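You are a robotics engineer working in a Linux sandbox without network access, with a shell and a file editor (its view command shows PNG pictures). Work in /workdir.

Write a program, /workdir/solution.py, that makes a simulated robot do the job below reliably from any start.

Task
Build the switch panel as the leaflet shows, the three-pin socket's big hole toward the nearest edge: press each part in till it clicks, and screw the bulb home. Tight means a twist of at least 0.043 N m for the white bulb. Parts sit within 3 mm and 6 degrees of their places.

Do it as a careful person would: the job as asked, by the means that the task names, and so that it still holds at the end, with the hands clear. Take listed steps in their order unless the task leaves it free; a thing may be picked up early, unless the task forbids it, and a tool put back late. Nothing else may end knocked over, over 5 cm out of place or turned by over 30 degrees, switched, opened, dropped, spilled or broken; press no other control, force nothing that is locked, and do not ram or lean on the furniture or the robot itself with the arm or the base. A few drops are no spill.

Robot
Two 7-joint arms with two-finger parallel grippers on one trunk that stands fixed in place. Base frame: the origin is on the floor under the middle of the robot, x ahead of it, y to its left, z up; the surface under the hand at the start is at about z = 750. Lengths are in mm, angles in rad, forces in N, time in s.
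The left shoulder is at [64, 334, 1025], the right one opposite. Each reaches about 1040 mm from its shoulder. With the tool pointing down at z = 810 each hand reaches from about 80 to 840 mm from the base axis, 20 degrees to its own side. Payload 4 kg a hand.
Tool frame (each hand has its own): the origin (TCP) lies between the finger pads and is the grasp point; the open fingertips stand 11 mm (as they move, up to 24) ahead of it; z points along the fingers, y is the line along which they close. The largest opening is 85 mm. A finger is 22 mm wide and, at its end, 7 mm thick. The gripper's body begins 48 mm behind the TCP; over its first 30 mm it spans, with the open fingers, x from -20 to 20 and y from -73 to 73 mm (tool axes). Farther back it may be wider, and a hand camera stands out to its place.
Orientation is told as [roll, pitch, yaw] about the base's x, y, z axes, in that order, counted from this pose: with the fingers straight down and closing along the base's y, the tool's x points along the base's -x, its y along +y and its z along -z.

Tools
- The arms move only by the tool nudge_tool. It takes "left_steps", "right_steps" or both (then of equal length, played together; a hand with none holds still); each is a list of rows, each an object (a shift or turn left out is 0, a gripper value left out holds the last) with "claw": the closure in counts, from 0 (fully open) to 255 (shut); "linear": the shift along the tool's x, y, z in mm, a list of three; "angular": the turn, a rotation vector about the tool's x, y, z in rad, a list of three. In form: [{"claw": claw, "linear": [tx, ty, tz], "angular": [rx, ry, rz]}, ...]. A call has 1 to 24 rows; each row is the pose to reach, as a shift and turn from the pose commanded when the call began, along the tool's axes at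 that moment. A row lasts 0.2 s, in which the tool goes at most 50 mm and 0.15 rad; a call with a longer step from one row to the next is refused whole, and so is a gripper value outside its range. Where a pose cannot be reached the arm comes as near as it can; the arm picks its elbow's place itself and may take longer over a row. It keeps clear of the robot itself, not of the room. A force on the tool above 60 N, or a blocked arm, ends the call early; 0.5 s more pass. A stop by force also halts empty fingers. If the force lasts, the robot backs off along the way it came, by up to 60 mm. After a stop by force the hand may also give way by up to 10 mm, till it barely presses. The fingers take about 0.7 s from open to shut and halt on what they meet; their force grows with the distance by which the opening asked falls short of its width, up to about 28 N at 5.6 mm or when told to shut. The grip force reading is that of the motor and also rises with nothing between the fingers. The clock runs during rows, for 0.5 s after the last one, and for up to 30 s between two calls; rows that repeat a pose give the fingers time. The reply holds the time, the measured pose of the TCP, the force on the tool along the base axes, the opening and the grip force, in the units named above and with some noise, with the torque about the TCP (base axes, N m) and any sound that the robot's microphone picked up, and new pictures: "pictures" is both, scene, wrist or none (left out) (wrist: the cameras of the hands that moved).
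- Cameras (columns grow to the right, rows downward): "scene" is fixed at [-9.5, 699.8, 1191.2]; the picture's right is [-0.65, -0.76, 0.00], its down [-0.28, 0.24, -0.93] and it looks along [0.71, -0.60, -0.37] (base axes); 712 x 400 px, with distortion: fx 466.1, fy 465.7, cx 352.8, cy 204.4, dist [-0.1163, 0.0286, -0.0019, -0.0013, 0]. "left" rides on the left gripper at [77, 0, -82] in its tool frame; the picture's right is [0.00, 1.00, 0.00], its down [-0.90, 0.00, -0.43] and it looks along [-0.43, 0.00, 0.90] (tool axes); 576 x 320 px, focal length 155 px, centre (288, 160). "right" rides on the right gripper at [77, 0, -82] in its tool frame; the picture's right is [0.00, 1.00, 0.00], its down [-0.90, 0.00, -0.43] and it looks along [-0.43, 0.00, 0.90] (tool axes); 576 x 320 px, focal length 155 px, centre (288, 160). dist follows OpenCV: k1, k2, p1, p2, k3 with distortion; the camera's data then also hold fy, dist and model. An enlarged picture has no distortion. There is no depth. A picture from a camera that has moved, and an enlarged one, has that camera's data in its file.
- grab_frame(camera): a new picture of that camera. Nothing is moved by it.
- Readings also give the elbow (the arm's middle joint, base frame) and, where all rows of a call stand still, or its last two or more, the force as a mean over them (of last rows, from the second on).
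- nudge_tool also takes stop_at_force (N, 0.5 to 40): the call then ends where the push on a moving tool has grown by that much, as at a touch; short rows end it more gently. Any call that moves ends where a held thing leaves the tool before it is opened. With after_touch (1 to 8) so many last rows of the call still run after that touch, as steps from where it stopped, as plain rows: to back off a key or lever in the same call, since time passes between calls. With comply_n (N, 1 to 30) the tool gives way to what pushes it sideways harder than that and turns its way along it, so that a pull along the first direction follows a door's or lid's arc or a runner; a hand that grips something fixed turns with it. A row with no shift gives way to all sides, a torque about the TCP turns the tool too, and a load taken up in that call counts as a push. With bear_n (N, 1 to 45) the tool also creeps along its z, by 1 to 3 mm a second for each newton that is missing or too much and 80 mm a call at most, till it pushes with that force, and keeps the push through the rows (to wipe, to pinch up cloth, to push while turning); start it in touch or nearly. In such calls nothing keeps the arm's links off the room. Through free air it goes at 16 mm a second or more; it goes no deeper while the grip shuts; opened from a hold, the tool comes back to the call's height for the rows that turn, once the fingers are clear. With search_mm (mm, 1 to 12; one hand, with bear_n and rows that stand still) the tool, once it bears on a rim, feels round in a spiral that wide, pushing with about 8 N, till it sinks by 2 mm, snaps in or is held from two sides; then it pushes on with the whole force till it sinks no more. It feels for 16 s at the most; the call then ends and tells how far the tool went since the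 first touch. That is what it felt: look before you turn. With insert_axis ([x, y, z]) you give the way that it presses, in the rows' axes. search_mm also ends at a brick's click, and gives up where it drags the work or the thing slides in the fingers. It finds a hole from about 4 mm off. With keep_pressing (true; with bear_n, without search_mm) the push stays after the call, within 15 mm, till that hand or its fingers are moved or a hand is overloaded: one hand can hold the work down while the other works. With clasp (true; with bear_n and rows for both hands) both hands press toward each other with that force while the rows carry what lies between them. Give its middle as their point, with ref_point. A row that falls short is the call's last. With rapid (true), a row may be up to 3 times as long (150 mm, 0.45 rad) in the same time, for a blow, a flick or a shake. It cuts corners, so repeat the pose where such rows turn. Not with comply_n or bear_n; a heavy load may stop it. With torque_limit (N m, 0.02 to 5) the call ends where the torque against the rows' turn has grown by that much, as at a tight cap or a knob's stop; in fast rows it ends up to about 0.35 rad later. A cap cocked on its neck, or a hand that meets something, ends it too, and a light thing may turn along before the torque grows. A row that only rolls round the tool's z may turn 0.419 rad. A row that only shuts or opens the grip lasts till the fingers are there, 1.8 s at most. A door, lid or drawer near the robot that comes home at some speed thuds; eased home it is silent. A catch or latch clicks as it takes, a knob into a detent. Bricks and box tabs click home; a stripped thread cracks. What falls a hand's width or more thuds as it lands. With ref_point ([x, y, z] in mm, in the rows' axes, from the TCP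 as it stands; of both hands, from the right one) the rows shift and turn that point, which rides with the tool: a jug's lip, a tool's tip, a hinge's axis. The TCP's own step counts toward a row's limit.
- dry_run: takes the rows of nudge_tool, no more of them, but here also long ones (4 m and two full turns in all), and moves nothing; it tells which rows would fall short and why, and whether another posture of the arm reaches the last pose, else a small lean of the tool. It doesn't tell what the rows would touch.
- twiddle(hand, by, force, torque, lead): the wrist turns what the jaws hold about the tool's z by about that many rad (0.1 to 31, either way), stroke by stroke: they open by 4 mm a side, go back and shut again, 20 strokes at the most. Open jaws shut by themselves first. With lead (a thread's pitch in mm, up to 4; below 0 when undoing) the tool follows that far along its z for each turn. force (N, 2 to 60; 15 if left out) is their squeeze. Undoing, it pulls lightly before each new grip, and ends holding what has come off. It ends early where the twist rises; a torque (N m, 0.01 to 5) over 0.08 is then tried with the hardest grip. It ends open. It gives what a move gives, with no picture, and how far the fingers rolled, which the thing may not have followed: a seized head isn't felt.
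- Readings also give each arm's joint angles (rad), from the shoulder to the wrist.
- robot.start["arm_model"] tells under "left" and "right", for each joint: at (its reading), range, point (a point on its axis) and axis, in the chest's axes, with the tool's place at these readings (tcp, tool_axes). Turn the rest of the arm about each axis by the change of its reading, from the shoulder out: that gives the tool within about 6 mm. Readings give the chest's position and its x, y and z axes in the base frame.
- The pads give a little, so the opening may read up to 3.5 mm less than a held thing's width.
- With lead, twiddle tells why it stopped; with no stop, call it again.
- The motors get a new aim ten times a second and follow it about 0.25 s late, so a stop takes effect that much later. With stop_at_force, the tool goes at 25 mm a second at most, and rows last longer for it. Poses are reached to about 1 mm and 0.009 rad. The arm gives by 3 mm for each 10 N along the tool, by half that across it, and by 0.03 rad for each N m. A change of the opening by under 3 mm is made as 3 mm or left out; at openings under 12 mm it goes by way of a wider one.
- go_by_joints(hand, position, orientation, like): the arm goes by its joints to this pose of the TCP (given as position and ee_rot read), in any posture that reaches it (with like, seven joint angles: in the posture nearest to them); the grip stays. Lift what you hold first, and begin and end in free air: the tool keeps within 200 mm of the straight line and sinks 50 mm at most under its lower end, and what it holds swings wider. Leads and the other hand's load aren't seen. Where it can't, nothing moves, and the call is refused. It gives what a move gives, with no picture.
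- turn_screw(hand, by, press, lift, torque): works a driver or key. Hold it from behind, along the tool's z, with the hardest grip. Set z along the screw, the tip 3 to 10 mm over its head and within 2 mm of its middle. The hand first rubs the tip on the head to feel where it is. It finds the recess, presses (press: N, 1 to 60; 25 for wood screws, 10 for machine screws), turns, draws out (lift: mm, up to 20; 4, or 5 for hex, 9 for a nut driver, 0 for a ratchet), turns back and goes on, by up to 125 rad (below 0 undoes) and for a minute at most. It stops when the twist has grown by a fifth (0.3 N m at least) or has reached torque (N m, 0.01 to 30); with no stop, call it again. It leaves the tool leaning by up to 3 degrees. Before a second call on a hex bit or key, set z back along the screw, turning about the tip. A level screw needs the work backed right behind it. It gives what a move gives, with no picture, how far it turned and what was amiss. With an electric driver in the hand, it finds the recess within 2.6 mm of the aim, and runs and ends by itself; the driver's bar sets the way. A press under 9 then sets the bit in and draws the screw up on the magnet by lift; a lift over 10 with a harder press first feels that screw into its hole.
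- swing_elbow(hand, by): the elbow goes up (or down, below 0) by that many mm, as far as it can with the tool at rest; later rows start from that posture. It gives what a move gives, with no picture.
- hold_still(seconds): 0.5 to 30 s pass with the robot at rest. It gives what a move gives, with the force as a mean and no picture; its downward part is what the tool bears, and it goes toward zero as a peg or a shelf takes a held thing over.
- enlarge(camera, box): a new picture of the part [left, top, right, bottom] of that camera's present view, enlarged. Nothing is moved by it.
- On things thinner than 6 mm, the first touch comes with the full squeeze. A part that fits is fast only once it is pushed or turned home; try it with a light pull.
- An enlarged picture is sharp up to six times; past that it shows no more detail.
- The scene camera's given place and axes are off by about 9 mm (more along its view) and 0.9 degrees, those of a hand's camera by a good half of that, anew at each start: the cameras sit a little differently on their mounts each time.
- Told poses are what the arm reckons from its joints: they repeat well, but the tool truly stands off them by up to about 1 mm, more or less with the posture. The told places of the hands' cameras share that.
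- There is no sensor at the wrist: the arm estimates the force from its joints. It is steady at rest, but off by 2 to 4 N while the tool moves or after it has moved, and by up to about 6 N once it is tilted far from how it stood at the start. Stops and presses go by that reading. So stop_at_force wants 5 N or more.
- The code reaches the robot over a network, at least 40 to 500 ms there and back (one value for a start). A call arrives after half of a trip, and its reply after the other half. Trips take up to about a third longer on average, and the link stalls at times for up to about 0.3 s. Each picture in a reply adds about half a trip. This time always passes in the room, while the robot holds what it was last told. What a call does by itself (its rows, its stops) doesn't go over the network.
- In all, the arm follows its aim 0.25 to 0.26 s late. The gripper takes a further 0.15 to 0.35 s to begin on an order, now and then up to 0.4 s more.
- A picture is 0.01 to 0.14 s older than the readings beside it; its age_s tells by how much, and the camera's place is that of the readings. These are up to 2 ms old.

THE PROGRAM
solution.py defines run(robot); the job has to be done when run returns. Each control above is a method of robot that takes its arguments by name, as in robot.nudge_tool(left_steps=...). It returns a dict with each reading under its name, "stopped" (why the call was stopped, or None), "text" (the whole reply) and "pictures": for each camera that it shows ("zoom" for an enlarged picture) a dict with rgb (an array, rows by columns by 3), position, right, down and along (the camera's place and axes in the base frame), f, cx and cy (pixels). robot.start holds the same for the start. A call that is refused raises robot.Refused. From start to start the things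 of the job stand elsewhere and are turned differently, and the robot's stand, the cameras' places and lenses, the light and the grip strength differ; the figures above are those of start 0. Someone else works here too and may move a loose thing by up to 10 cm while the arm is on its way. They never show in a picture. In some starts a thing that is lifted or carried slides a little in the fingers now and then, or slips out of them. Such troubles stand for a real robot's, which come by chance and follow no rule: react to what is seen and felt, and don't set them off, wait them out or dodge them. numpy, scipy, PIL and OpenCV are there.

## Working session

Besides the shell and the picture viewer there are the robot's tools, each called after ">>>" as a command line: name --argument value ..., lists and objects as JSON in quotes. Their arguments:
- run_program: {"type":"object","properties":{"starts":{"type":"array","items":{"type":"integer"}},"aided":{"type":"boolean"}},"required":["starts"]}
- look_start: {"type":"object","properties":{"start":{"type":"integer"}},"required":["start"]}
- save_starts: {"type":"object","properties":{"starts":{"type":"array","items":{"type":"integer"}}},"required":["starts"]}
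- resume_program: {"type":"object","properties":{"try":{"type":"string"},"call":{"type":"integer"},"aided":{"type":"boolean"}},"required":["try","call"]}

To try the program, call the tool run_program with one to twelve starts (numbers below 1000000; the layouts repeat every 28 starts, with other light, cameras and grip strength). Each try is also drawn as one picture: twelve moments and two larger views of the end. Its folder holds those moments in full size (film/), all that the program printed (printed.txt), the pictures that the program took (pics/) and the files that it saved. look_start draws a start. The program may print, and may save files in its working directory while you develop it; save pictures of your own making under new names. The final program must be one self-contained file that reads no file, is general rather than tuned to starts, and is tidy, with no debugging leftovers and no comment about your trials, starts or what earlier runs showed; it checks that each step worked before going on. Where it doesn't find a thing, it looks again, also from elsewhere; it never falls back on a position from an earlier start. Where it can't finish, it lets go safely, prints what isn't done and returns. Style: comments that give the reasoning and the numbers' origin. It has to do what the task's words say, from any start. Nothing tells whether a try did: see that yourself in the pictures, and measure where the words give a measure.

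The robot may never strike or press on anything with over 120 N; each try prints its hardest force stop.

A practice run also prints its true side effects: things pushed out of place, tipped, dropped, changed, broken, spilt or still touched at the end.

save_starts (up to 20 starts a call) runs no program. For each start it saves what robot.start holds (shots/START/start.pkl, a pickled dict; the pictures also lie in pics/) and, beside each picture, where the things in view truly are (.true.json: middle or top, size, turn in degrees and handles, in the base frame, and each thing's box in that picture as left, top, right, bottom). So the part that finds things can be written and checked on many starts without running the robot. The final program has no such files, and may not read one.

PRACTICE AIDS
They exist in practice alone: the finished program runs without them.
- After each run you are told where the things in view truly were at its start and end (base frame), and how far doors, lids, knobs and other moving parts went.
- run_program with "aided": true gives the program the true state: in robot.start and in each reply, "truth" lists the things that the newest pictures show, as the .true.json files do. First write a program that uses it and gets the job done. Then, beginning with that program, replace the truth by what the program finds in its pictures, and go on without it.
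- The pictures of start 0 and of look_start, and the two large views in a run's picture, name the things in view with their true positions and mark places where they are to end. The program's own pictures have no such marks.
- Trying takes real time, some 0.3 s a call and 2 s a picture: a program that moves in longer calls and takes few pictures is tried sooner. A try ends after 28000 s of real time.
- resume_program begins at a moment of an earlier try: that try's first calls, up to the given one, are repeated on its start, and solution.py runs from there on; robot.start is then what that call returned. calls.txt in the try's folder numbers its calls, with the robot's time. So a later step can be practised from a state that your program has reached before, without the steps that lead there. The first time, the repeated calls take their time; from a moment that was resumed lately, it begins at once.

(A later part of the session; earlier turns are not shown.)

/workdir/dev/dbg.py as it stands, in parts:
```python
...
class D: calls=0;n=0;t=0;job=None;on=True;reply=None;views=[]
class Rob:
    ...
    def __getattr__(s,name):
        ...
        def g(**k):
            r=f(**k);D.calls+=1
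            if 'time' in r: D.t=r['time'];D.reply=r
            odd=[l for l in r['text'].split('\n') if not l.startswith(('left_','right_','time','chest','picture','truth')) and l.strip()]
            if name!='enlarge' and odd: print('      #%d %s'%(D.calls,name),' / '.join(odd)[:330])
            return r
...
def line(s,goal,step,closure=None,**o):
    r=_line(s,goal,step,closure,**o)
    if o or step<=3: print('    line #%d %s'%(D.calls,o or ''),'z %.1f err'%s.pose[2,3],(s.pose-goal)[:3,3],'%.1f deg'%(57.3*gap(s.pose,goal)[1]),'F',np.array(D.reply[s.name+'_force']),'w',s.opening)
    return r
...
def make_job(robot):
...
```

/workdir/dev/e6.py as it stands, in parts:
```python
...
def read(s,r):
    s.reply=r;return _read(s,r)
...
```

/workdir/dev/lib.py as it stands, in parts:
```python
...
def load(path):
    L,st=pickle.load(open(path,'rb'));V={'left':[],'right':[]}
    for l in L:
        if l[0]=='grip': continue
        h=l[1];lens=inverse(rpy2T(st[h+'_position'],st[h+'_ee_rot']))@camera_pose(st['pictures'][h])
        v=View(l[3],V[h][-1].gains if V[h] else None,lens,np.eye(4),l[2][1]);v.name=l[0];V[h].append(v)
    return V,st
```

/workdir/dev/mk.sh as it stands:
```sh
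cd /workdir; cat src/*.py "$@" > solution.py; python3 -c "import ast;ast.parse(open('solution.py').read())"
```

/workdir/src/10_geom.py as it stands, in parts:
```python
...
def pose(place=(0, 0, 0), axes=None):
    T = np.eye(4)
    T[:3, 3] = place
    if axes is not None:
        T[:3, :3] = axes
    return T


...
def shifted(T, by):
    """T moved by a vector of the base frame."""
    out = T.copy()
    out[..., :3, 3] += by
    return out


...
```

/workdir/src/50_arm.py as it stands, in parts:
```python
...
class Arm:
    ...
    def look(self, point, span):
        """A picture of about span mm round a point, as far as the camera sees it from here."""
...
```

>>> run_program --starts '[13,4,5,6]' --aided true

```text
start 13: the program ran to its end; ended at 596 s after 269 calls; force stops 0; side effects: none; picture: runs/015_start13/film.png
truly, at the start (base frame, mm): switch panel box middle [605.0, -23.0, 777.0], turned -92.0 degrees; white switch middle [378.0, 113.0, 762.0], turned 64.0 degrees; white switch middle [683.0, 379.0, 762.0], turned 50.0 degrees; white switch middle [428.0, -3.0, 762.0], turned -137.0 degrees; white switch middle [864.0, 292.0, 762.0], turned 178.0 degrees; white switch middle [415.0, 193.0, 762.0], turned 180.0 degrees; white switch middle [575.0, 338.0, 762.0], turned 163.0 degrees; porcelain fuse middle [434.0, 324.0, 762.0], turned -140.0 degrees; porcelain fuse middle [600.0, 231.0, 762.0], turned -95.0 degrees; porcelain fuse middle [792.0, 418.0, 762.0], turned -103.0 degrees; red indicator middle [578.0, -299.0, 762.0], turned 42.0 degrees; two-pin socket middle [434.0, -305.0, 762.0], turned -127.0 degrees; three-pin socket middle [550.0, -390.0, 762.0], turned -98.0 degrees; fan regulator middle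 [800.0, -354.0, 767.0], turned 100.0 degrees; batten holder middle [392.0, -377.0, 772.0], turned -177.0 degrees; blue knob middle [742.0, -117.0, 758.0], turned 44.0 degrees
truly, at the end (base frame, mm): switch panel box middle [605.0, -23.0, 777.0], turned -92.0 degrees; white switch middle [378.0, 113.0, 762.0], turned 64.0 degrees; white switch middle [683.0, 379.0, 762.0], turned 50.0 degrees; white switch middle [428.0, -3.0, 762.0], turned -137.0 degrees; white switch middle [864.0, 292.0, 762.0], turned 178.0 degrees; white switch middle [415.0, 193.0, 762.0], turned 180.0 degrees; white switch middle [575.0, 338.0, 762.0], turned 163.0 degrees; porcelain fuse middle [434.0, 324.0, 762.0], turned -140.0 degrees; porcelain fuse middle [600.0, 231.0, 762.0], turned -95.0 degrees; porcelain fuse middle [792.0, 418.0, 762.0], turned -103.0 degrees; red indicator middle [578.0, -299.0, 762.0], turned 42.0 degrees; two-pin socket middle [434.0, -305.0, 762.0], turned -127.0 degrees; three-pin socket middle [550.0, -390.0, 762.0], turned -98.0 degrees; fan regulator middle [800.0, -354.0, 767.0], turned 100.0 degrees; batten holder middle [392.0, -377.0, 772.0], turned -177.0 degrees; blue knob middle [742.0, -117.0, 758.0], turned 44.0 degrees
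-0.68  0.41 -0.03] sw 0.43 [-1.26  0.64  0.3 ] [820. 306. 900.]  | every row is in reach
l 1 [-0.89  0.77 -0.56  1.83 -0.97  0.58 -0.32] sw 0.40 [-1.29  0.89 -0.13] [615. 383. 900.]  | every row is in reach
l 2 [ 0.13  0.5   0.21  1.72 -0.31  0.99 -2.31] sw -0.09 [-0.2   0.97 -2.42] [506. 285. 900.]  | every row is in reach
l 3 [-0.15  0.78 -0.3   1.39  0.48  1.54 -0.01] sw 0.24 [0.32 1.48 0.13] [475. 420. 900.]  | every row is in reach
l 4 [-0.79  0.33 -0.32  1.5   0.11  1.33  0.46] sw 0.15 [0.   1.33 0.56] [ 430.  560. 1040.]  | every row is in reach
r 0 [ 0.05  0.8  -0.66  1.47  0.02  0.69  1.08] sw -0.49 [-0.66  0.81  1.58] [552.  40. 900.]  | every row is in reach
r 1 [-0.72  1.04 -0.97  1.38  0.06  0.93  1.84] sw -0.83 [-0.83  1.16  2.45] [ 635. -263.  900.]  | every row is in reach
r 2 [-0.79  0.34 -0.83  2.12  0.36  0.8   1.67] sw -0.30 [0.   0.75 2.05] [ 379. -372.  900.]  | every row is in reach
r 3 [ 0.44  1.07 -0.57  0.73  0.69  1.11  1.15] sw -0.55 [0.12 1.02 1.36] [712.  86. 900.]  | every row is in reach
r 4 [-0.74  0.33 -0.26  1.5   0.08  1.33  0.48] sw -0.13 [0.   1.33 0.56] [ 430. -560. 1040.]  | every row is in reach
l 0 [-0.41  1.01 -0.5   0.85  0.12  1.15  0.72] sw 0.47 [-0.36  1.17  0.95] [761. 396. 900.]  | every row is in reach
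l 1 [-0.51  0.57 -0.77  1.79  0.63  0.92  1.68] sw 0.44 [0.13 0.79 2.14] [517. 353. 900.]  | every row is in reach
l 2 [ 0.41  1.03 -0.27  0.87  0.92  1.24  0.53] sw 0.27 [0.68 1.15 0.6 ] [762. 147. 900.]  | every row is in reach
l 3 [ 0.22  0.53 -0.4   1.7   0.25  0.96 -0.47] sw 0.24 [ 0.    0.94 -0.26] [458. 113. 900.]  | every row is in reach
l 4 [-0.71  0.33 -0.2   1.5   0.06  1.32  0.51] sw 0.10 [0.   1.33 0.56] [ 430.  560. 1040.]  | every row is in reach
r 0 [ 0.08  1.04 -0.58  1.09 -0.35  1.    0.06] sw -0.53 [-0.88  1.18  0.32] [603.  82. 900.]  | every row is in reach
r 1 [ 0.52  1.11 -0.58  0.7   0.71  1.88  2.19] sw -0.57 [0.27 1.77 2.38] [540. -41. 900.]  | every row is in reach
r 2 [ 0.11  1.13 -0.13  0.5  -0.22  1.44 -1.42] sw -0.19 [-0.34  1.45 -1.39] [ 752. -128.  900.]  | right hand would fall short: row 6, 7, 8 (row 6: joint 4 at its end (1 is at the shoulder); short by 26.0 mm and 5.027 rad; another posture of the arm reaches the last pose)
r 3 [-0.25  1.08 -0.02  0.68 -0.11  1.91 -1.46] sw -0.07 [-0.13  1.91 -1.45] [ 575. -416.  900.]  | every row is in reach
r 4 [-0.85  0.35 -0.42  1.48  0.14  1.34  0.43] sw -0.20 [0.   1.33 0.56] [ 430. -560. 1040.]  | every row is in reach
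SUM 1 120 0

start 4: the program ran to its end; ended at 670 s after 292 calls; force stops 0; side effects: none; picture: runs/015_start4/film.png
truly, at the start (base frame, mm): switch panel box middle [598.0, -90.0, 777.0], turned -90.0 degrees; white switch middle [461.0, -72.0, 762.0], turned -16.0 degrees; white switch middle [342.0, 102.0, 762.0], turned -13.0 degrees; white switch middle [760.0, 324.0, 762.0], turned -58.0 degrees; white switch middle [420.0, 49.0, 762.0], turned 116.0 degrees; white switch middle [504.0, 253.0, 762.0], turned -170.0 degrees; white switch middle [522.0, 184.0, 762.0], turned 114.0 degrees; porcelain fuse middle [551.0, 341.0, 762.0], turned 139.0 degrees; porcelain fuse middle [597.0, 195.0, 762.0], turned -10.0 degrees; porcelain fuse middle [753.0, 174.0, 762.0], turned 57.0 degrees; red indicator middle [356.0, -135.0, 762.0], turned 107.0 degrees; two-pin socket middle [504.0, -497.0, 762.0], turned -95.0 degrees; three-pin socket middle [847.0, -374.0, 762.0], turned -18.0 degrees; fan regulator middle [741.0, -169.0, 767.0], turned 121.0 degrees; batten holder middle [496.0, -348.0, 772.0], turned 158.0 degrees; blue knob middle [385.0, -70.0, 758.0], turned -163.0 degrees
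truly, at the end (base frame, mm): switch panel box middle [598.0, -90.0, 777.0], turned -90.0 degrees; white switch middle [461.0, -72.0, 762.0], turned -16.0 degrees; white switch middle [342.0, 102.0, 762.0], turned -13.0 degrees; white switch middle [760.0, 324.0, 762.0], turned -58.0 degrees; white switch middle [420.0, 49.0, 762.0], turned 116.0 degrees; white switch middle [504.0, 253.0, 762.0], turned -170.0 degrees; white switch middle [522.0, 184.0, 762.0], turned 114.0 degrees; porcelain fuse middle [551.0, 341.0, 762.0], turned 139.0 degrees; porcelain fuse middle [597.0, 195.0, 762.0], turned -10.0 degrees; porcelain fuse middle [753.0, 174.0, 762.0], turned 57.0 degrees; red indicator middle [356.0, -135.0, 762.0], turned 107.0 degrees; two-pin socket middle [504.0, -497.0, 762.0], turned -95.0 degrees; three-pin socket middle [847.0, -374.0, 762.0], turned -18.0 degrees; fan regulator middle [741.0, -169.0, 767.0], turned 121.0 degrees; batten holder middle [496.0, -348.0, 772.0], turned 158.0 degrees; blue knob middle [385.0, -70.0, 758.0], turned -163.0 degrees
reaches the last pose)
l 3 [ 0.58  0.69  0.94  1.73 -0.56  1.41 -1.99] sw -0.56 [-0.14  1.23 -2.46] [421. 290. 900.]  | every row is in reach
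l 4 [ 0.24 -0.08  0.75  1.85 -0.04  1.2   0.52] sw 0.09 [-0.09  1.2   0.57] [ 360.  480. 1070.]  | every row is in reach
r 0 [ 2.59 -1.25  1.72  0.84  1.28  1.48 -0.88] sw -1.32 [-0.05  1.17 -0.41] [ 766. -431.  900.]  | every row is in reach
r 1 [ 3.06 -1.33  1.57  0.96  0.93  2.04  0.08] sw -1.48 [-0.26  1.89  1.01] [448. -49. 900.] FAIL the right arm fell short of a pose | right hand would fall short: row 7, 8 (row 7: joint 1, 6 at its end (1 is at the shoulder); short by 31.0 mm and 0.14 rad; another posture of the arm reaches the last pose)
r 2 [ 2.68 -0.98  1.68  1.79  0.84  1.47 -0.64] sw -1.08 [-0.02  1.08  0.23] [ 417. -195.  900.]  | every row is in reach
r 3 [ 3.06 -1.    1.67  1.84  1.4   1.41 -2.09] sw -1.10 [ 0.44  0.62 -1.42] [486. -45. 900.]  | every row is in reach
r 4 [ 1.63 -0.99  0.89  1.86  0.87  1.79 -0.68] sw -1.60 [-0.09  1.2   0.57] [ 360. -480. 1070.]  | every row is in reach
l 0 [ 0.45  0.41  0.58  1.98 -0.54  1.05 -0.03] sw -0.23 [-0.32  0.96 -0.27] [398. 242. 900.]  | every row is in reach
l 1 [ 0.29  0.55  0.57  1.72 -0.41  1.17  0.18] sw -0.29 [-0.12  1.1  -0.11] [468. 328. 900.]  | every row is in reach
l 2 [ 0.93  0.72 -0.14  1.52  0.81  1.17  2.42] sw 0.12 [0.73 1.12 2.47] [482.   4. 900.]  | every row is in reach
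l 3 [-0.87  0.79 -0.69  1.68 -0.35  0.87  2.39] sw 0.50 [-0.84  1.11  2.79] [551. 337. 900.]  | every row is in reach
l 4 [-0.78 -0.04 -0.22  1.83 -0.1   1.2   0.59] sw 0.00 [-0.09  1.2   0.57] [ 360.  480. 1070.]  | every row is in reach
r 0 [ 3.06 -1.01  1.64  1.48  1.1   1.48  2.04] sw -1.17 [ 0.01  1.32 -2.17] [555. 149. 900.] FAIL the right arm fell short of a pose | every row is in reach
r 1 [ 3.06 -1.13  1.62  1.39  1.12  1.5  -1.15] sw -1.28 [-0.13  1.11 -1.96] [527.  -5. 900.] FAIL the right arm fell short of a pose | right hand would fall short: row 3, 4, 5, 6, 7, 8 (row 3: joint 1 at its end (1 is at the shoulder); short by 5.0 mm and 0.419 rad; another posture of the arm reaches the last pose)
r 2 [ 2.9  -0.98  1.61  2.04  1.05  1.72  0.74] sw -1.10 [0.44 1.01 1.5 ] [ 373. -231.  900.]  | every row is in reach
r 3 [ 2.62 -0.49  1.96  2.12  0.63  0.88 -1.46] sw -0.50 [ 0.03  0.73 -0.87] [ 379. -197.  900.]  | every row is in reach
r 4 [ 1.4  -0.74  1.06  1.86  0.7   1.52 -0.4 ] sw -1.16 [-0.09  1.2   0.57] [ 360. -480. 1070.]  | every row is in reach
SUM 0 120 8

start 5: the program ran to its end; ended at 623 s after 281 calls; force stops 0; side effects: none; picture: runs/015_start5/film.png
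truly, at the start (base frame, mm): switch panel box middle [648.0, 60.0, 777.0], turned -90.0 degrees; white switch middle [599.0, 278.0, 762.0], turned -158.0 degrees; white switch middle [546.0, 367.0, 762.0], turned -54.0 degrees; white switch middle [691.0, 424.0, 762.0], turned -109.0 degrees; white switch middle [862.0, 360.0, 762.0], turned 146.0 degrees; white switch middle [521.0, 459.0, 762.0], turned 135.0 degrees; white switch middle [782.0, 198.0, 762.0], turned -26.0 degrees; porcelain fuse middle [508.0, 209.0, 762.0], turned 111.0 degrees; porcelain fuse middle [408.0, 361.0, 762.0], turned 36.0 degrees; porcelain fuse middle [695.0, 316.0, 762.0], turned -64.0 degrees; red indicator middle [732.0, -369.0, 762.0], turned -57.0 degrees; two-pin socket middle [673.0, -256.0, 762.0], turned 170.0 degrees; three-pin socket middle [512.0, 8.0, 762.0], turned 5.0 degrees; fan regulator middle [876.0, -267.0, 767.0], turned -178.0 degrees; batten holder middle [468.0, -225.0, 772.0], turned 124.0 degrees; blue knob middle [782.0, 47.0, 758.0], turned 133.0 degrees
truly, at the end (base frame, mm): switch panel box middle [648.0, 60.0, 777.0], turned -90.0 degrees; white switch middle [599.0, 278.0, 762.0], turned -158.0 degrees; white switch middle [546.0, 367.0, 762.0], turned -54.0 degrees; white switch middle [691.0, 424.0, 762.0], turned -109.0 degrees; white switch middle [862.0, 360.0, 762.0], turned 146.0 degrees; white switch middle [521.0, 459.0, 762.0], turned 135.0 degrees; white switch middle [782.0, 198.0, 762.0], turned -26.0 degrees; porcelain fuse middle [508.0, 209.0, 762.0], turned 111.0 degrees; porcelain fuse middle [408.0, 361.0, 762.0], turned 36.0 degrees; porcelain fuse middle [695.0, 316.0, 762.0], turned -64.0 degrees; red indicator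 middle [732.0, -369.0, 762.0], turned -57.0 degrees; two-pin socket middle [673.0, -256.0, 762.0], turned 170.0 degrees; three-pin socket middle [512.0, 8.0, 762.0], turned 5.0 degrees; fan regulator middle [876.0, -267.0, 767.0], turned -178.0 degrees; batten holder middle [468.0, -225.0, 772.0], turned 124.0 degrees; blue knob middle [782.0, 47.0, 758.0], turned 133.0 degrees
 sw -0.60 [-1.21  0.65 -1.63] [462. 451. 900.]  | every row is in reach
l 1 [ 1.08  0.87  0.69  1.22 -0.94  1.23 -0.84] sw -0.51 [-0.4   1.01 -1.14] [ 457. -177.  900.]  | every row is in reach
l 2 [ 0.59  0.4   0.4   1.9  -0.19  0.88  1.85] sw -0.15 [0.   0.87 1.65] [442. 212. 900.]  | every row is in reach
l 3 [ 0.53  0.43  0.89  2.02 -0.46  1.07  0.62] sw -0.36 [-0.12  0.96  0.2 ] [381. 338. 900.]  | every row is in reach
l 4 [ 0.63 -0.14  1.05  1.86  0.07  1.2   0.4 ] sw 0.20 [-0.09  1.2   0.57] [ 360.  480. 1070.]  | every row is in reach
r 0 [ 0.63  0.72  0.26  1.52 -0.74  0.39  0.53] sw 0.15 [-0.32  0.33  0.2 ] [666.  24. 900.]  | every row is in reach
r 1 [ 0.71  0.65  0.25  1.59 -0.87  0.89 -0.02] sw 0.13 [-0.69  0.81 -0.14] [467.  90. 900.]  | every row is in reach
r 2 [ 1.13  0.89  0.64  1.09 -0.73  1.16 -1.46] sw 0.48 [-0.17  1.02 -1.77] [472. 204. 900.]  | every row is in reach
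r 3 [-0.16  0.96  0.58  1.27 -0.72  1.89 -1.7 ] sw 0.45 [-0.43  1.72 -1.97] [ 478. -385.  900.]  | every row is in reach
r 4 [-0.25 -0.05  0.29  1.85 -0.07  1.19  0.55] sw -0.04 [-0.09  1.2   0.57] [ 360. -480. 1070.]  | every row is in reach
l 0 [-0.16  0.91  0.95  1.52 -0.99  1.77 -1.48] sw -0.70 [-0.53  1.38 -1.88] [481. 469. 900.]  | every row is in reach
l 1 [ 0.74  0.59  1.22  2.18 -1.26  1.17 -2.03] sw -0.61 [-0.9   0.63 -2.4 ] [467. 232. 900.]  | every row is in reach
l 2 [ 0.41  0.69 -0.03  1.42  0.15  1.39  2.67] sw 0.05 [0.13 1.39 2.68] [469. 184. 900.]  | left hand would fall short: row 4, 5, 6, 7, 8 (row 4: joint 6, 7 at its end (1 is at the shoulder); short by 3.0 mm and 2.164 rad; another posture of the arm reaches the last pose)
l 3 [ 0.7   1.05  0.4   0.71 -0.68  1.62  0.  ] sw -0.31 [-0.35  1.55 -0.12] [ 531. -105.  900.]  | every row is in reach
l 4 [ 0.51 -0.11  0.96  1.86  0.02  1.2   0.46] sw 0.14 [-0.09  1.2   0.57] [ 360.  480. 1070.]  | every row is in reach
r 0 [ 0.42  0.52 -0.44  1.75  0.31  1.06  2.15] sw -0.25 [0.08 1.02 2.37] [379. -78. 900.]  | every row is in reach
r 1 [ 0.27  0.8  -0.03  1.19 -0.18  0.87  0.98] sw -0.05 [-0.21  0.87  1.  ] [696. -91. 900.]  | every row is in reach
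r 2 [ 0.31  0.56  0.65  1.73 -0.43  0.83 -0.55] sw 0.34 [ 0.05  0.78 -0.98] [ 558. -402.  900.]  | every row is in reach
r 3 [0.85 1.28 0.24 0.42 0.52 1.86 1.29] sw 0.14 [0.73 1.9  1.25] [609. -41. 900.]  | every row is in reach
r 4 [ 0.34 -0.08  0.83  1.85 -0.02  1.2   0.51] sw -0.10 [-0.09  1.2   0.57] [ 360. -480. 1070.]  | every row is in reach
SUM 0 120 0

start 6: the program ran to its end; ended at 678 s after 280 calls; force stops 0; side effects: none; picture: runs/015_start6/film.png
truly, at the start (base frame, mm): switch panel box middle [588.0, 51.0, 777.0], turned -91.0 degrees; white switch middle [393.0, 94.0, 762.0], turned -171.0 degrees; white switch middle [671.0, 366.0, 762.0], turned 177.0 degrees; white switch middle [439.0, 181.0, 762.0], turned 76.0 degrees; white switch middle [741.0, -11.0, 762.0], turned 1.0 degrees; white switch middle [730.0, 183.0, 762.0], turned -153.0 degrees; white switch middle [556.0, 460.0, 762.0], turned -102.0 degrees; porcelain fuse middle [704.0, 282.0, 762.0], turned 155.0 degrees; porcelain fuse middle [603.0, 362.0, 762.0], turned 77.0 degrees; porcelain fuse middle [557.0, 280.0, 762.0], turned 93.0 degrees; red indicator middle [751.0, -302.0, 762.0], turned 153.0 degrees; two-pin socket middle [753.0, -99.0, 762.0], turned 47.0 degrees; three-pin socket middle [416.0, -320.0, 762.0], turned 4.0 degrees; fan regulator middle [578.0, -188.0, 767.0], turned 74.0 degrees; batten holder middle [675.0, -383.0, 772.0], turned -153.0 degrees; blue knob middle [461.0, 91.0, 758.0], turned 104.0 degrees
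truly, at the end (base frame, mm): switch panel box middle [588.0, 51.0, 777.0], turned -91.0 degrees; white switch middle [393.0, 94.0, 762.0], turned -171.0 degrees; white switch middle [671.0, 366.0, 762.0], turned 177.0 degrees; white switch middle [439.0, 181.0, 762.0], turned 76.0 degrees; white switch middle [741.0, -11.0, 762.0], turned 1.0 degrees; white switch middle [730.0, 183.0, 762.0], turned -153.0 degrees; white switch middle [556.0, 460.0, 762.0], turned -102.0 degrees; porcelain fuse middle [704.0, 282.0, 762.0], turned 155.0 degrees; porcelain fuse middle [603.0, 362.0, 762.0], turned 77.0 degrees; porcelain fuse middle [557.0, 280.0, 762.0], turned 93.0 degrees; red indicator middle [751.0, -302.0, 762.0], turned 153.0 degrees; two-pin socket middle [753.0, -99.0, 762.0], turned 47.0 degrees; three-pin socket middle [416.0, -320.0, 762.0], turned 4.0 degrees; fan regulator middle [578.0, -188.0, 767.0], turned 74.0 degrees; batten holder middle [675.0, -383.0, 772.0], turned -153.0 degrees; blue knob middle [461.0, 91.0, 758.0], turned 104.0 degrees
 every row is in reach
l 3 [ 0.3   0.84 -0.02  1.11  0.33  0.96 -2.24] sw 0.05 [ 0.32  0.95 -2.24] [733. 193. 900.]  | every row is in reach
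l 4 [-0.98  0.37 -0.6   1.49  0.21  1.34  0.36] sw 0.28 [-0.    1.33  0.56] [ 430.  560. 1040.]  | every row is in reach
r 0 [ 0.12  1.05  1.1   1.11 -0.76  1.83 -1.23] sw 0.91 [-0.08  1.6  -1.74] [ 532. -460.  900.]  | every row is in reach
r 1 [ 1.21  0.98  1.11  1.19 -0.84  1.44 -1.66] sw 0.88 [-0.    1.2  -2.18] [496.  63. 900.]  | every row is in reach
r 2 [ 0.18  0.81  0.34  1.14 -0.24  1.19  2.11] sw 0.22 [0.02 1.17 1.95] [ 670. -323.  900.]  | right hand would fall short: row 8 (row 8: joint 7 at its end (1 is at the shoulder); short by 5.0 mm and 0.559 rad; another posture of the arm reaches the last pose)
r 3 [ 0.66  1.06  0.32  0.87 -1.07  1.14 -0.04] sw 0.24 [-0.78  1.03 -0.13] [603. 218. 900.]  | every row is in reach
r 4 [ 0.01  0.36  0.81  1.53 -0.26  1.36  0.82] sw 0.31 [-0.    1.33  0.56] [ 430. -560. 1040.]  | every row is in reach
l 0 [-0.21  1.17 -1.11  1.26  0.52  1.93  2.04] sw 1.01 [-0.05  1.77  2.7 ] [407. 226. 900.]  | every row is in reach
l 1 [-0.57  1.31 -1.2   0.91  0.53  0.83  1.76] sw 1.16 [-0.93  0.95  2.46] [843. 297. 900.]  | every row is in reach
l 2 [ 0.49  1.12 -0.95  0.75  0.9   1.45  2.12] sw 0.89 [0.04 1.29 2.44] [ 576. -134.  900.]  | every row is in reach
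l 3 [-0.43  0.57 -0.37  1.64  0.09  0.85 -0.31] sw 0.23 [-0.18  0.85 -0.08] [562. 384. 900.]  | left hand would fall short: row 8 (row 8: joint 7 at its end (1 is at the shoulder); short by 21.0 mm and 1.885 rad; another posture of the arm reaches the last pose)
l 4 [-0.84  0.35 -0.4   1.49  0.14  1.34  0.43] sw 0.18 [-0.    1.33  0.56] [ 430.  560. 1040.]  | every row is in reach
r 0 [-0.04  0.76  0.74  1.65 -0.65  1.61  0.39] sw 0.48 [-0.34  1.41  0.02] [ 411. -400.  900.]  | every row is in reach
r 1 [ 0.97  1.02  0.31  0.71 -0.46  1.31  0.68] sw 0.22 [-0.19  1.27  0.58] [475. 254. 900.]  | every row is in reach
r 2 [ 1.31  0.53  0.77  2.11 -0.18  0.07  0.73] sw 0.36 [ 1.42  0.37 -0.8 ] [506. -58. 900.]  | every row is in reach
r 3 [-1.37  1.09 -1.28  1.85  0.27  1.16 -0.89] sw -1.06 [-0.57  1.32  0.08] [ 377. -372.  900.]  | right hand would fall short: row 7 (row 7: joint 4 at its end (1 is at the shoulder); short by 30.0 mm and 4.189 rad; another posture of the arm reaches the last pose)
r 4 [-1.32  0.79 -1.55  1.47  0.79  1.63 -0.17] sw -1.06 [-0.    1.33  0.56] [ 430. -560. 1040.]  | every row is in reach
SUM 1 120 0
```

```bash
cd /workdir; sed -n 56,72p runs/014_start13/calls.txt; ls runs/014_start13/pics | sed -n 60,80p | tr '\n' ' '; grep -n "#6[0-9]" runs/014_start13/printed.txt | cut -c1-330
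```

```text
56 110.7 s enlarge
57 111.0 s enlarge
58 112.6 s nudge_tool
59 113.7 s nudge_tool
60 114.8 s nudge_tool
61 116.5 s nudge_tool
62 117.8 s nudge_tool
63 119.5 s nudge_tool
64 121.4 s nudge_tool
65 123.4 s nudge_tool
66 123.6 s enlarge
67 125.2 s nudge_tool
68 127.5 s nudge_tool
69 129.2 s nudge_tool
70 129.4 s enlarge
71 129.7 s enlarge
72 135.7 s nudge_tool
047_zoom.png 050_zoom.json 050_zoom.png 054_zoom.json 054_zoom.png 057_zoom.json 057_zoom.png 061_zoom.json 061_zoom.png 069_zoom.json 069_zoom.png 070_zoom.json 070_zoom.png 081_zoom.json 081_zoom.png 086_zoom.json 086_zoom.png 087_zoom.json 087_zoom.png 091_zoom.json 091_zoom.png 34:      #60 nudge_tool left joints allow a turn about the tool's z of: [2.094, -5.061]
35:    line #60  z 835.1 err [-0.1 -0.5 -0.2] 0.2 deg F [ 0.4 -1.1 -1.5] w 60.0
36:      #61 nudge_tool left joints allow a turn about the tool's z of: [2.094, -5.061]
37:    line #61 {'stop_at_force': 14} z 828.9 err [-0.5 -0.1  2.8] 0.6 deg F [-2.1 -0.3  3.4] w 60.0
38:      #62 nudge_tool left joints allow a turn about the tool's z of: [2.094, -5.061]
39:    line #62 {'stop_at_force': 7} z 827.3 err [-0.2 -0.3  2.2] 0.4 deg F [-3.4  0.   7.1] w 60.0
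40:      #63 nudge_tool left joints allow a turn about the tool's z of: [2.094, -5.061]
41:      #64 nudge_tool left joints allow a turn about the tool's z of: [2.269, -5.061]
42:      #65 nudge_tool left joints allow a turn about the tool's z of: [2.094, -4.538]
44:      #67 nudge_tool left joints allow a turn about the tool's z of: [2.269, -4.712]
45:      #68 nudge_tool left joints allow a turn about the tool's z of: [2.269, -4.712] / stopped in row 8 (left hand): the force on the tool changed by as much as was asked; the commanded pose now lies on the row's line, as far along as the tool got
46:    line #68 {'stop_at_force': 30} z 857.9 err [ 0.4 -3.  26.7] 0.6 deg F [-1.6  0.5  1.6] w 9.2
47:      #69 nudge_tool left joints allow a turn about the tool's z of: [2.094, -4.538]
```

```bash
cd /workdir; cat > dev/res.sh <<'E'
# usage: res.sh statefile files...
s=$1; shift
python3 -c "import base64;print('STATE=',repr(base64.b64encode(open('$s','rb').read()).decode()))" > /tmp/state.py
sh dev/mk.sh /tmp/state.py dev/dbg.py "$@"
E
sed -i "s/'chest','picture','truth'))/'chest','picture','truth','left joints allow','right joints allow'))/; s/' \/ '.join(odd)\[:330\]/' \/ '.join(odd).replace('the force on the tool changed by as much as was asked; the commanded pose now lies on the row\\\\'s line, as far along as the tool got','force')[:330]/" dev/dbg.py; grep -n "odd" dev/dbg.py
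cat > dev/e7.py <<'E'
def run(robot):
    j,_=make_job(robot);a=j.arms[0];print(a.pose,a.opening)
    T=a.pose.copy();v=a.look((651,36,815),100);cv2.imwrite('a0.png',v.rgb[...,::-1])
    for k in range(14):
        a.line(shifted(a.pose,-3*Z),3);r=D.reply;print('M',np.array(r['left_moment'])*100)
        if r['left_force'][2]>45 or a.clicks: break
    v=a.look((651,36,815),100);cv2.imwrite('a1.png',v.rgb[...,::-1])
    a.line(shifted(a.pose,40*Z),10)
E
sh dev/res.sh runs/014_start13/state071.pkl dev/e7.py
```

```text
14:            odd=[l for l in r['text'].split('\n') if not l.startswith(('left_','right_','time','chest','picture','truth','left joints allow','right joints allow')) and l.strip()]
15:            if name!='enlarge' and odd: print('      #%d %s'%(D.calls,name),' / '.join(odd).replace('the force on the tool changed by as much as was asked; the commanded pose now lies on the row\'s line, as far along as the tool got','force')[:330])
```

>>> resume_program --try "014_start13" --call 67 --aided true

```text
start 13: the program ran to its end; ended at 144 s after 16 calls; force stops 0; side effects: none; picture: runs/016_start13/film.png
truly, at the start (base frame, mm): switch panel box middle [605.0, -23.0, 777.0], turned -92.0 degrees; white switch middle [378.0, 113.0, 762.0], turned 64.0 degrees; white switch middle [683.0, 379.0, 762.0], turned 50.0 degrees; white switch middle [428.0, -3.0, 762.0], turned -137.0 degrees; white switch middle [864.0, 292.0, 762.0], turned 178.0 degrees; white switch middle [415.0, 193.0, 762.0], turned 180.0 degrees; white switch middle [575.0, 338.0, 762.0], turned 163.0 degrees; porcelain fuse middle [434.0, 324.0, 762.0], turned -140.0 degrees; porcelain fuse middle [600.0, 231.0, 762.0], turned -95.0 degrees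; porcelain fuse middle [792.0, 418.0, 762.0], turned -103.0 degrees; red indicator middle [578.0, -299.0, 762.0], turned 42.0 degrees; two-pin socket middle [434.0, -305.0, 762.0], turned -127.0 degrees; three-pin socket middle [550.0, -390.0, 762.0], turned -98.0 degrees; fan regulator middle [800.0, -354.0, 767.0], turned 100.0 degrees; batten holder middle [392.0, -377.0, 772.0], turned -177.0 degrees; blue knob middle [742.0, -117.0, 758.0], turned 44.0 degrees
truly, at the end (base frame, mm): switch panel box middle [605.0, -23.0, 777.0], turned -92.0 degrees; white switch middle [378.0, 113.0, 762.0], turned 64.0 degrees; white switch middle [683.0, 379.0, 762.0], turned 50.0 degrees; white switch middle [428.0, -3.0, 762.0], turned -137.0 degrees; white switch middle [864.0, 292.0, 762.0], turned 178.0 degrees; white switch middle [415.0, 193.0, 762.0], turned 180.0 degrees; white switch middle [575.0, 338.0, 762.0], turned 163.0 degrees; porcelain fuse middle [434.0, 324.0, 762.0], turned -140.0 degrees; porcelain fuse middle [600.0, 231.0, 762.0], turned -95.0 degrees; porcelain fuse middle [649.0, 37.0, 811.0], turned 88.0 degrees; red indicator middle [578.0, -299.0, 762.0], turned 42.0 degrees; two-pin socket middle [434.0, -305.0, 762.0], turned -127.0 degrees; three-pin socket middle [550.0, -390.0, 762.0], turned -98.0 degrees; fan regulator middle [800.0, -354.0, 767.0], turned 100.0 degrees; batten holder middle [392.0, -377.0, 772.0], turned -177.0 degrees; blue knob middle [742.0, -117.0, 758.0], turned 44.0 degrees
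[[ -0.   -1.   -0.  649.5]
 [ -1.    0.   -0.2  30.3]
 [  0.2  -0.   -1.  865.8]
 [  0.    0.    0.    1. ]] 8.8
[ WARN:0@104.377] global loadsave.cpp:1063 imwrite_ Unsupported depth image for selected encoder is fallbacked to CV_8U.
    line #73  z 862.7 err [ 0.1  0.2 -0.1] 0.0 deg F [ 0.6 -0.3  0.8] w 8.8
M [ 1. 12.  1.]
    line #74  z 860.6 err [0.3 0.  0.9] 0.0 deg F [ 0.2 -0.9  0.2] w 8.8
M [17.  2. 12.]
    line #75  z 860.3 err [ 0.3 -0.3  2.7] 0.1 deg F [-1.7 -0.1  4.2] w 8.8
M [18. -3.  5.]
    line #76  z 859.9 err [-0.2 -1.   2.6] 0.2 deg F [-0.9  0.1  7.6] w 9.2
M [13.  7. 10.]
    line #77  z 859.6 err [ 0.  -0.5  2.7] 0.1 deg F [-1.3 -0.2  9.8] w 9.2
M [25. 15. 13.]
    line #78  z 858.6 err [ 0.2 -0.7  2. ] 0.1 deg F [-2.9 -1.1 13.4] w 9.5
M [23. 25. 13.]
    line #79  z 857.9 err [ 0.1 -0.2  2.3] 0.0 deg F [-3.7  0.1 15.6] w 9.5
M [18. 40. 10.]
    line #80  z 856.1 err [0.  0.2 1.2] 0.2 deg F [-4.3  1.5 16.7] w 9.5
M [15. 34. 23.]
    line #81  z 856.0 err [ 0.1 -0.1  2.9] 0.0 deg F [-5.6  2.3 20.6] w 9.5
M [15. 39. 21.]
    line #82  z 855.9 err [0.  0.  2.9] 0.1 deg F [-7.1  3.2 24.6] w 9.5
M [22. 43. 24.]
    line #83  z 855.8 err [0.1 0.  2.9] 0.0 deg F [-8.4  4.  28.5] w 9.5
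M [24. 48. 23.]
    line #84  z 855.7 err [0.1 0.1 2.9] 0.1 deg F [-9.7  4.8 32.4] w 10.0
M [30. 55. 23.]
      #85 nudge_tool heard: snap
    line #85  z 854.2 err [0.6 2.8 1.5] 0.1 deg F [-11.1   7.2  35.8] w 10.5
M [58. 51.  1.]
      #87 nudge_tool stopped in row 6 (left hand): the held thing left the tool; the commanded pose is now the measured one
```

```bash
cd /workdir; python3 - <<'E'
import pickle,numpy as np,collections
c=collections.defaultdict(collections.Counter)
for n in range(28):
    try: P,M,F=pickle.load(open(f'dev/found{n}.pkl','rb'))
    except Exception as e: print(n,e);continue
    for a,T,s in F: c[a][(round(T[2,2],1),round(T[2,3]/5)*5)]+=1
for k,v in c.items(): print(k,dict(v))
E
cat src/25_colours.py | tail -8
```

```text
fuse {(np.float64(0.0), 760): 83}
blue knob {(np.float64(1.0), 750): 28}
white switch {(np.float64(0.2), 760): 164, (np.float64(0.2), 765): 1, (np.float64(1.0), 765): 1}
fan regulator {(np.float64(1.0), 765): 28}
three-pin socket {(np.float64(1.0), 765): 28}
red indicator {(np.float64(0.2), 760): 27, (np.float64(1.0), 765): 1}
bulb {(np.float64(0.2), 760): 28}
green plug {(np.float64(-0.0), 760): 26, (np.float64(1.0), 765): 2}
batten holder {(np.float64(1.0), 765): 28}
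two-pin socket {(np.float64(1.0), 765): 28}
black plug {(np.float64(1.0), 765): 28}
        for a, b in product(names, repeat=2):
            table[COLOURS.index(a), COLOURS.index(b)] = 1 if a == b else share
    # Black plastic glints grey.
    table[COLOURS.index("dark"), [COLOURS.index("grey"), COLOURS.index("steel")]] = 0.45
    return table


ALIKE = likenesses()
```

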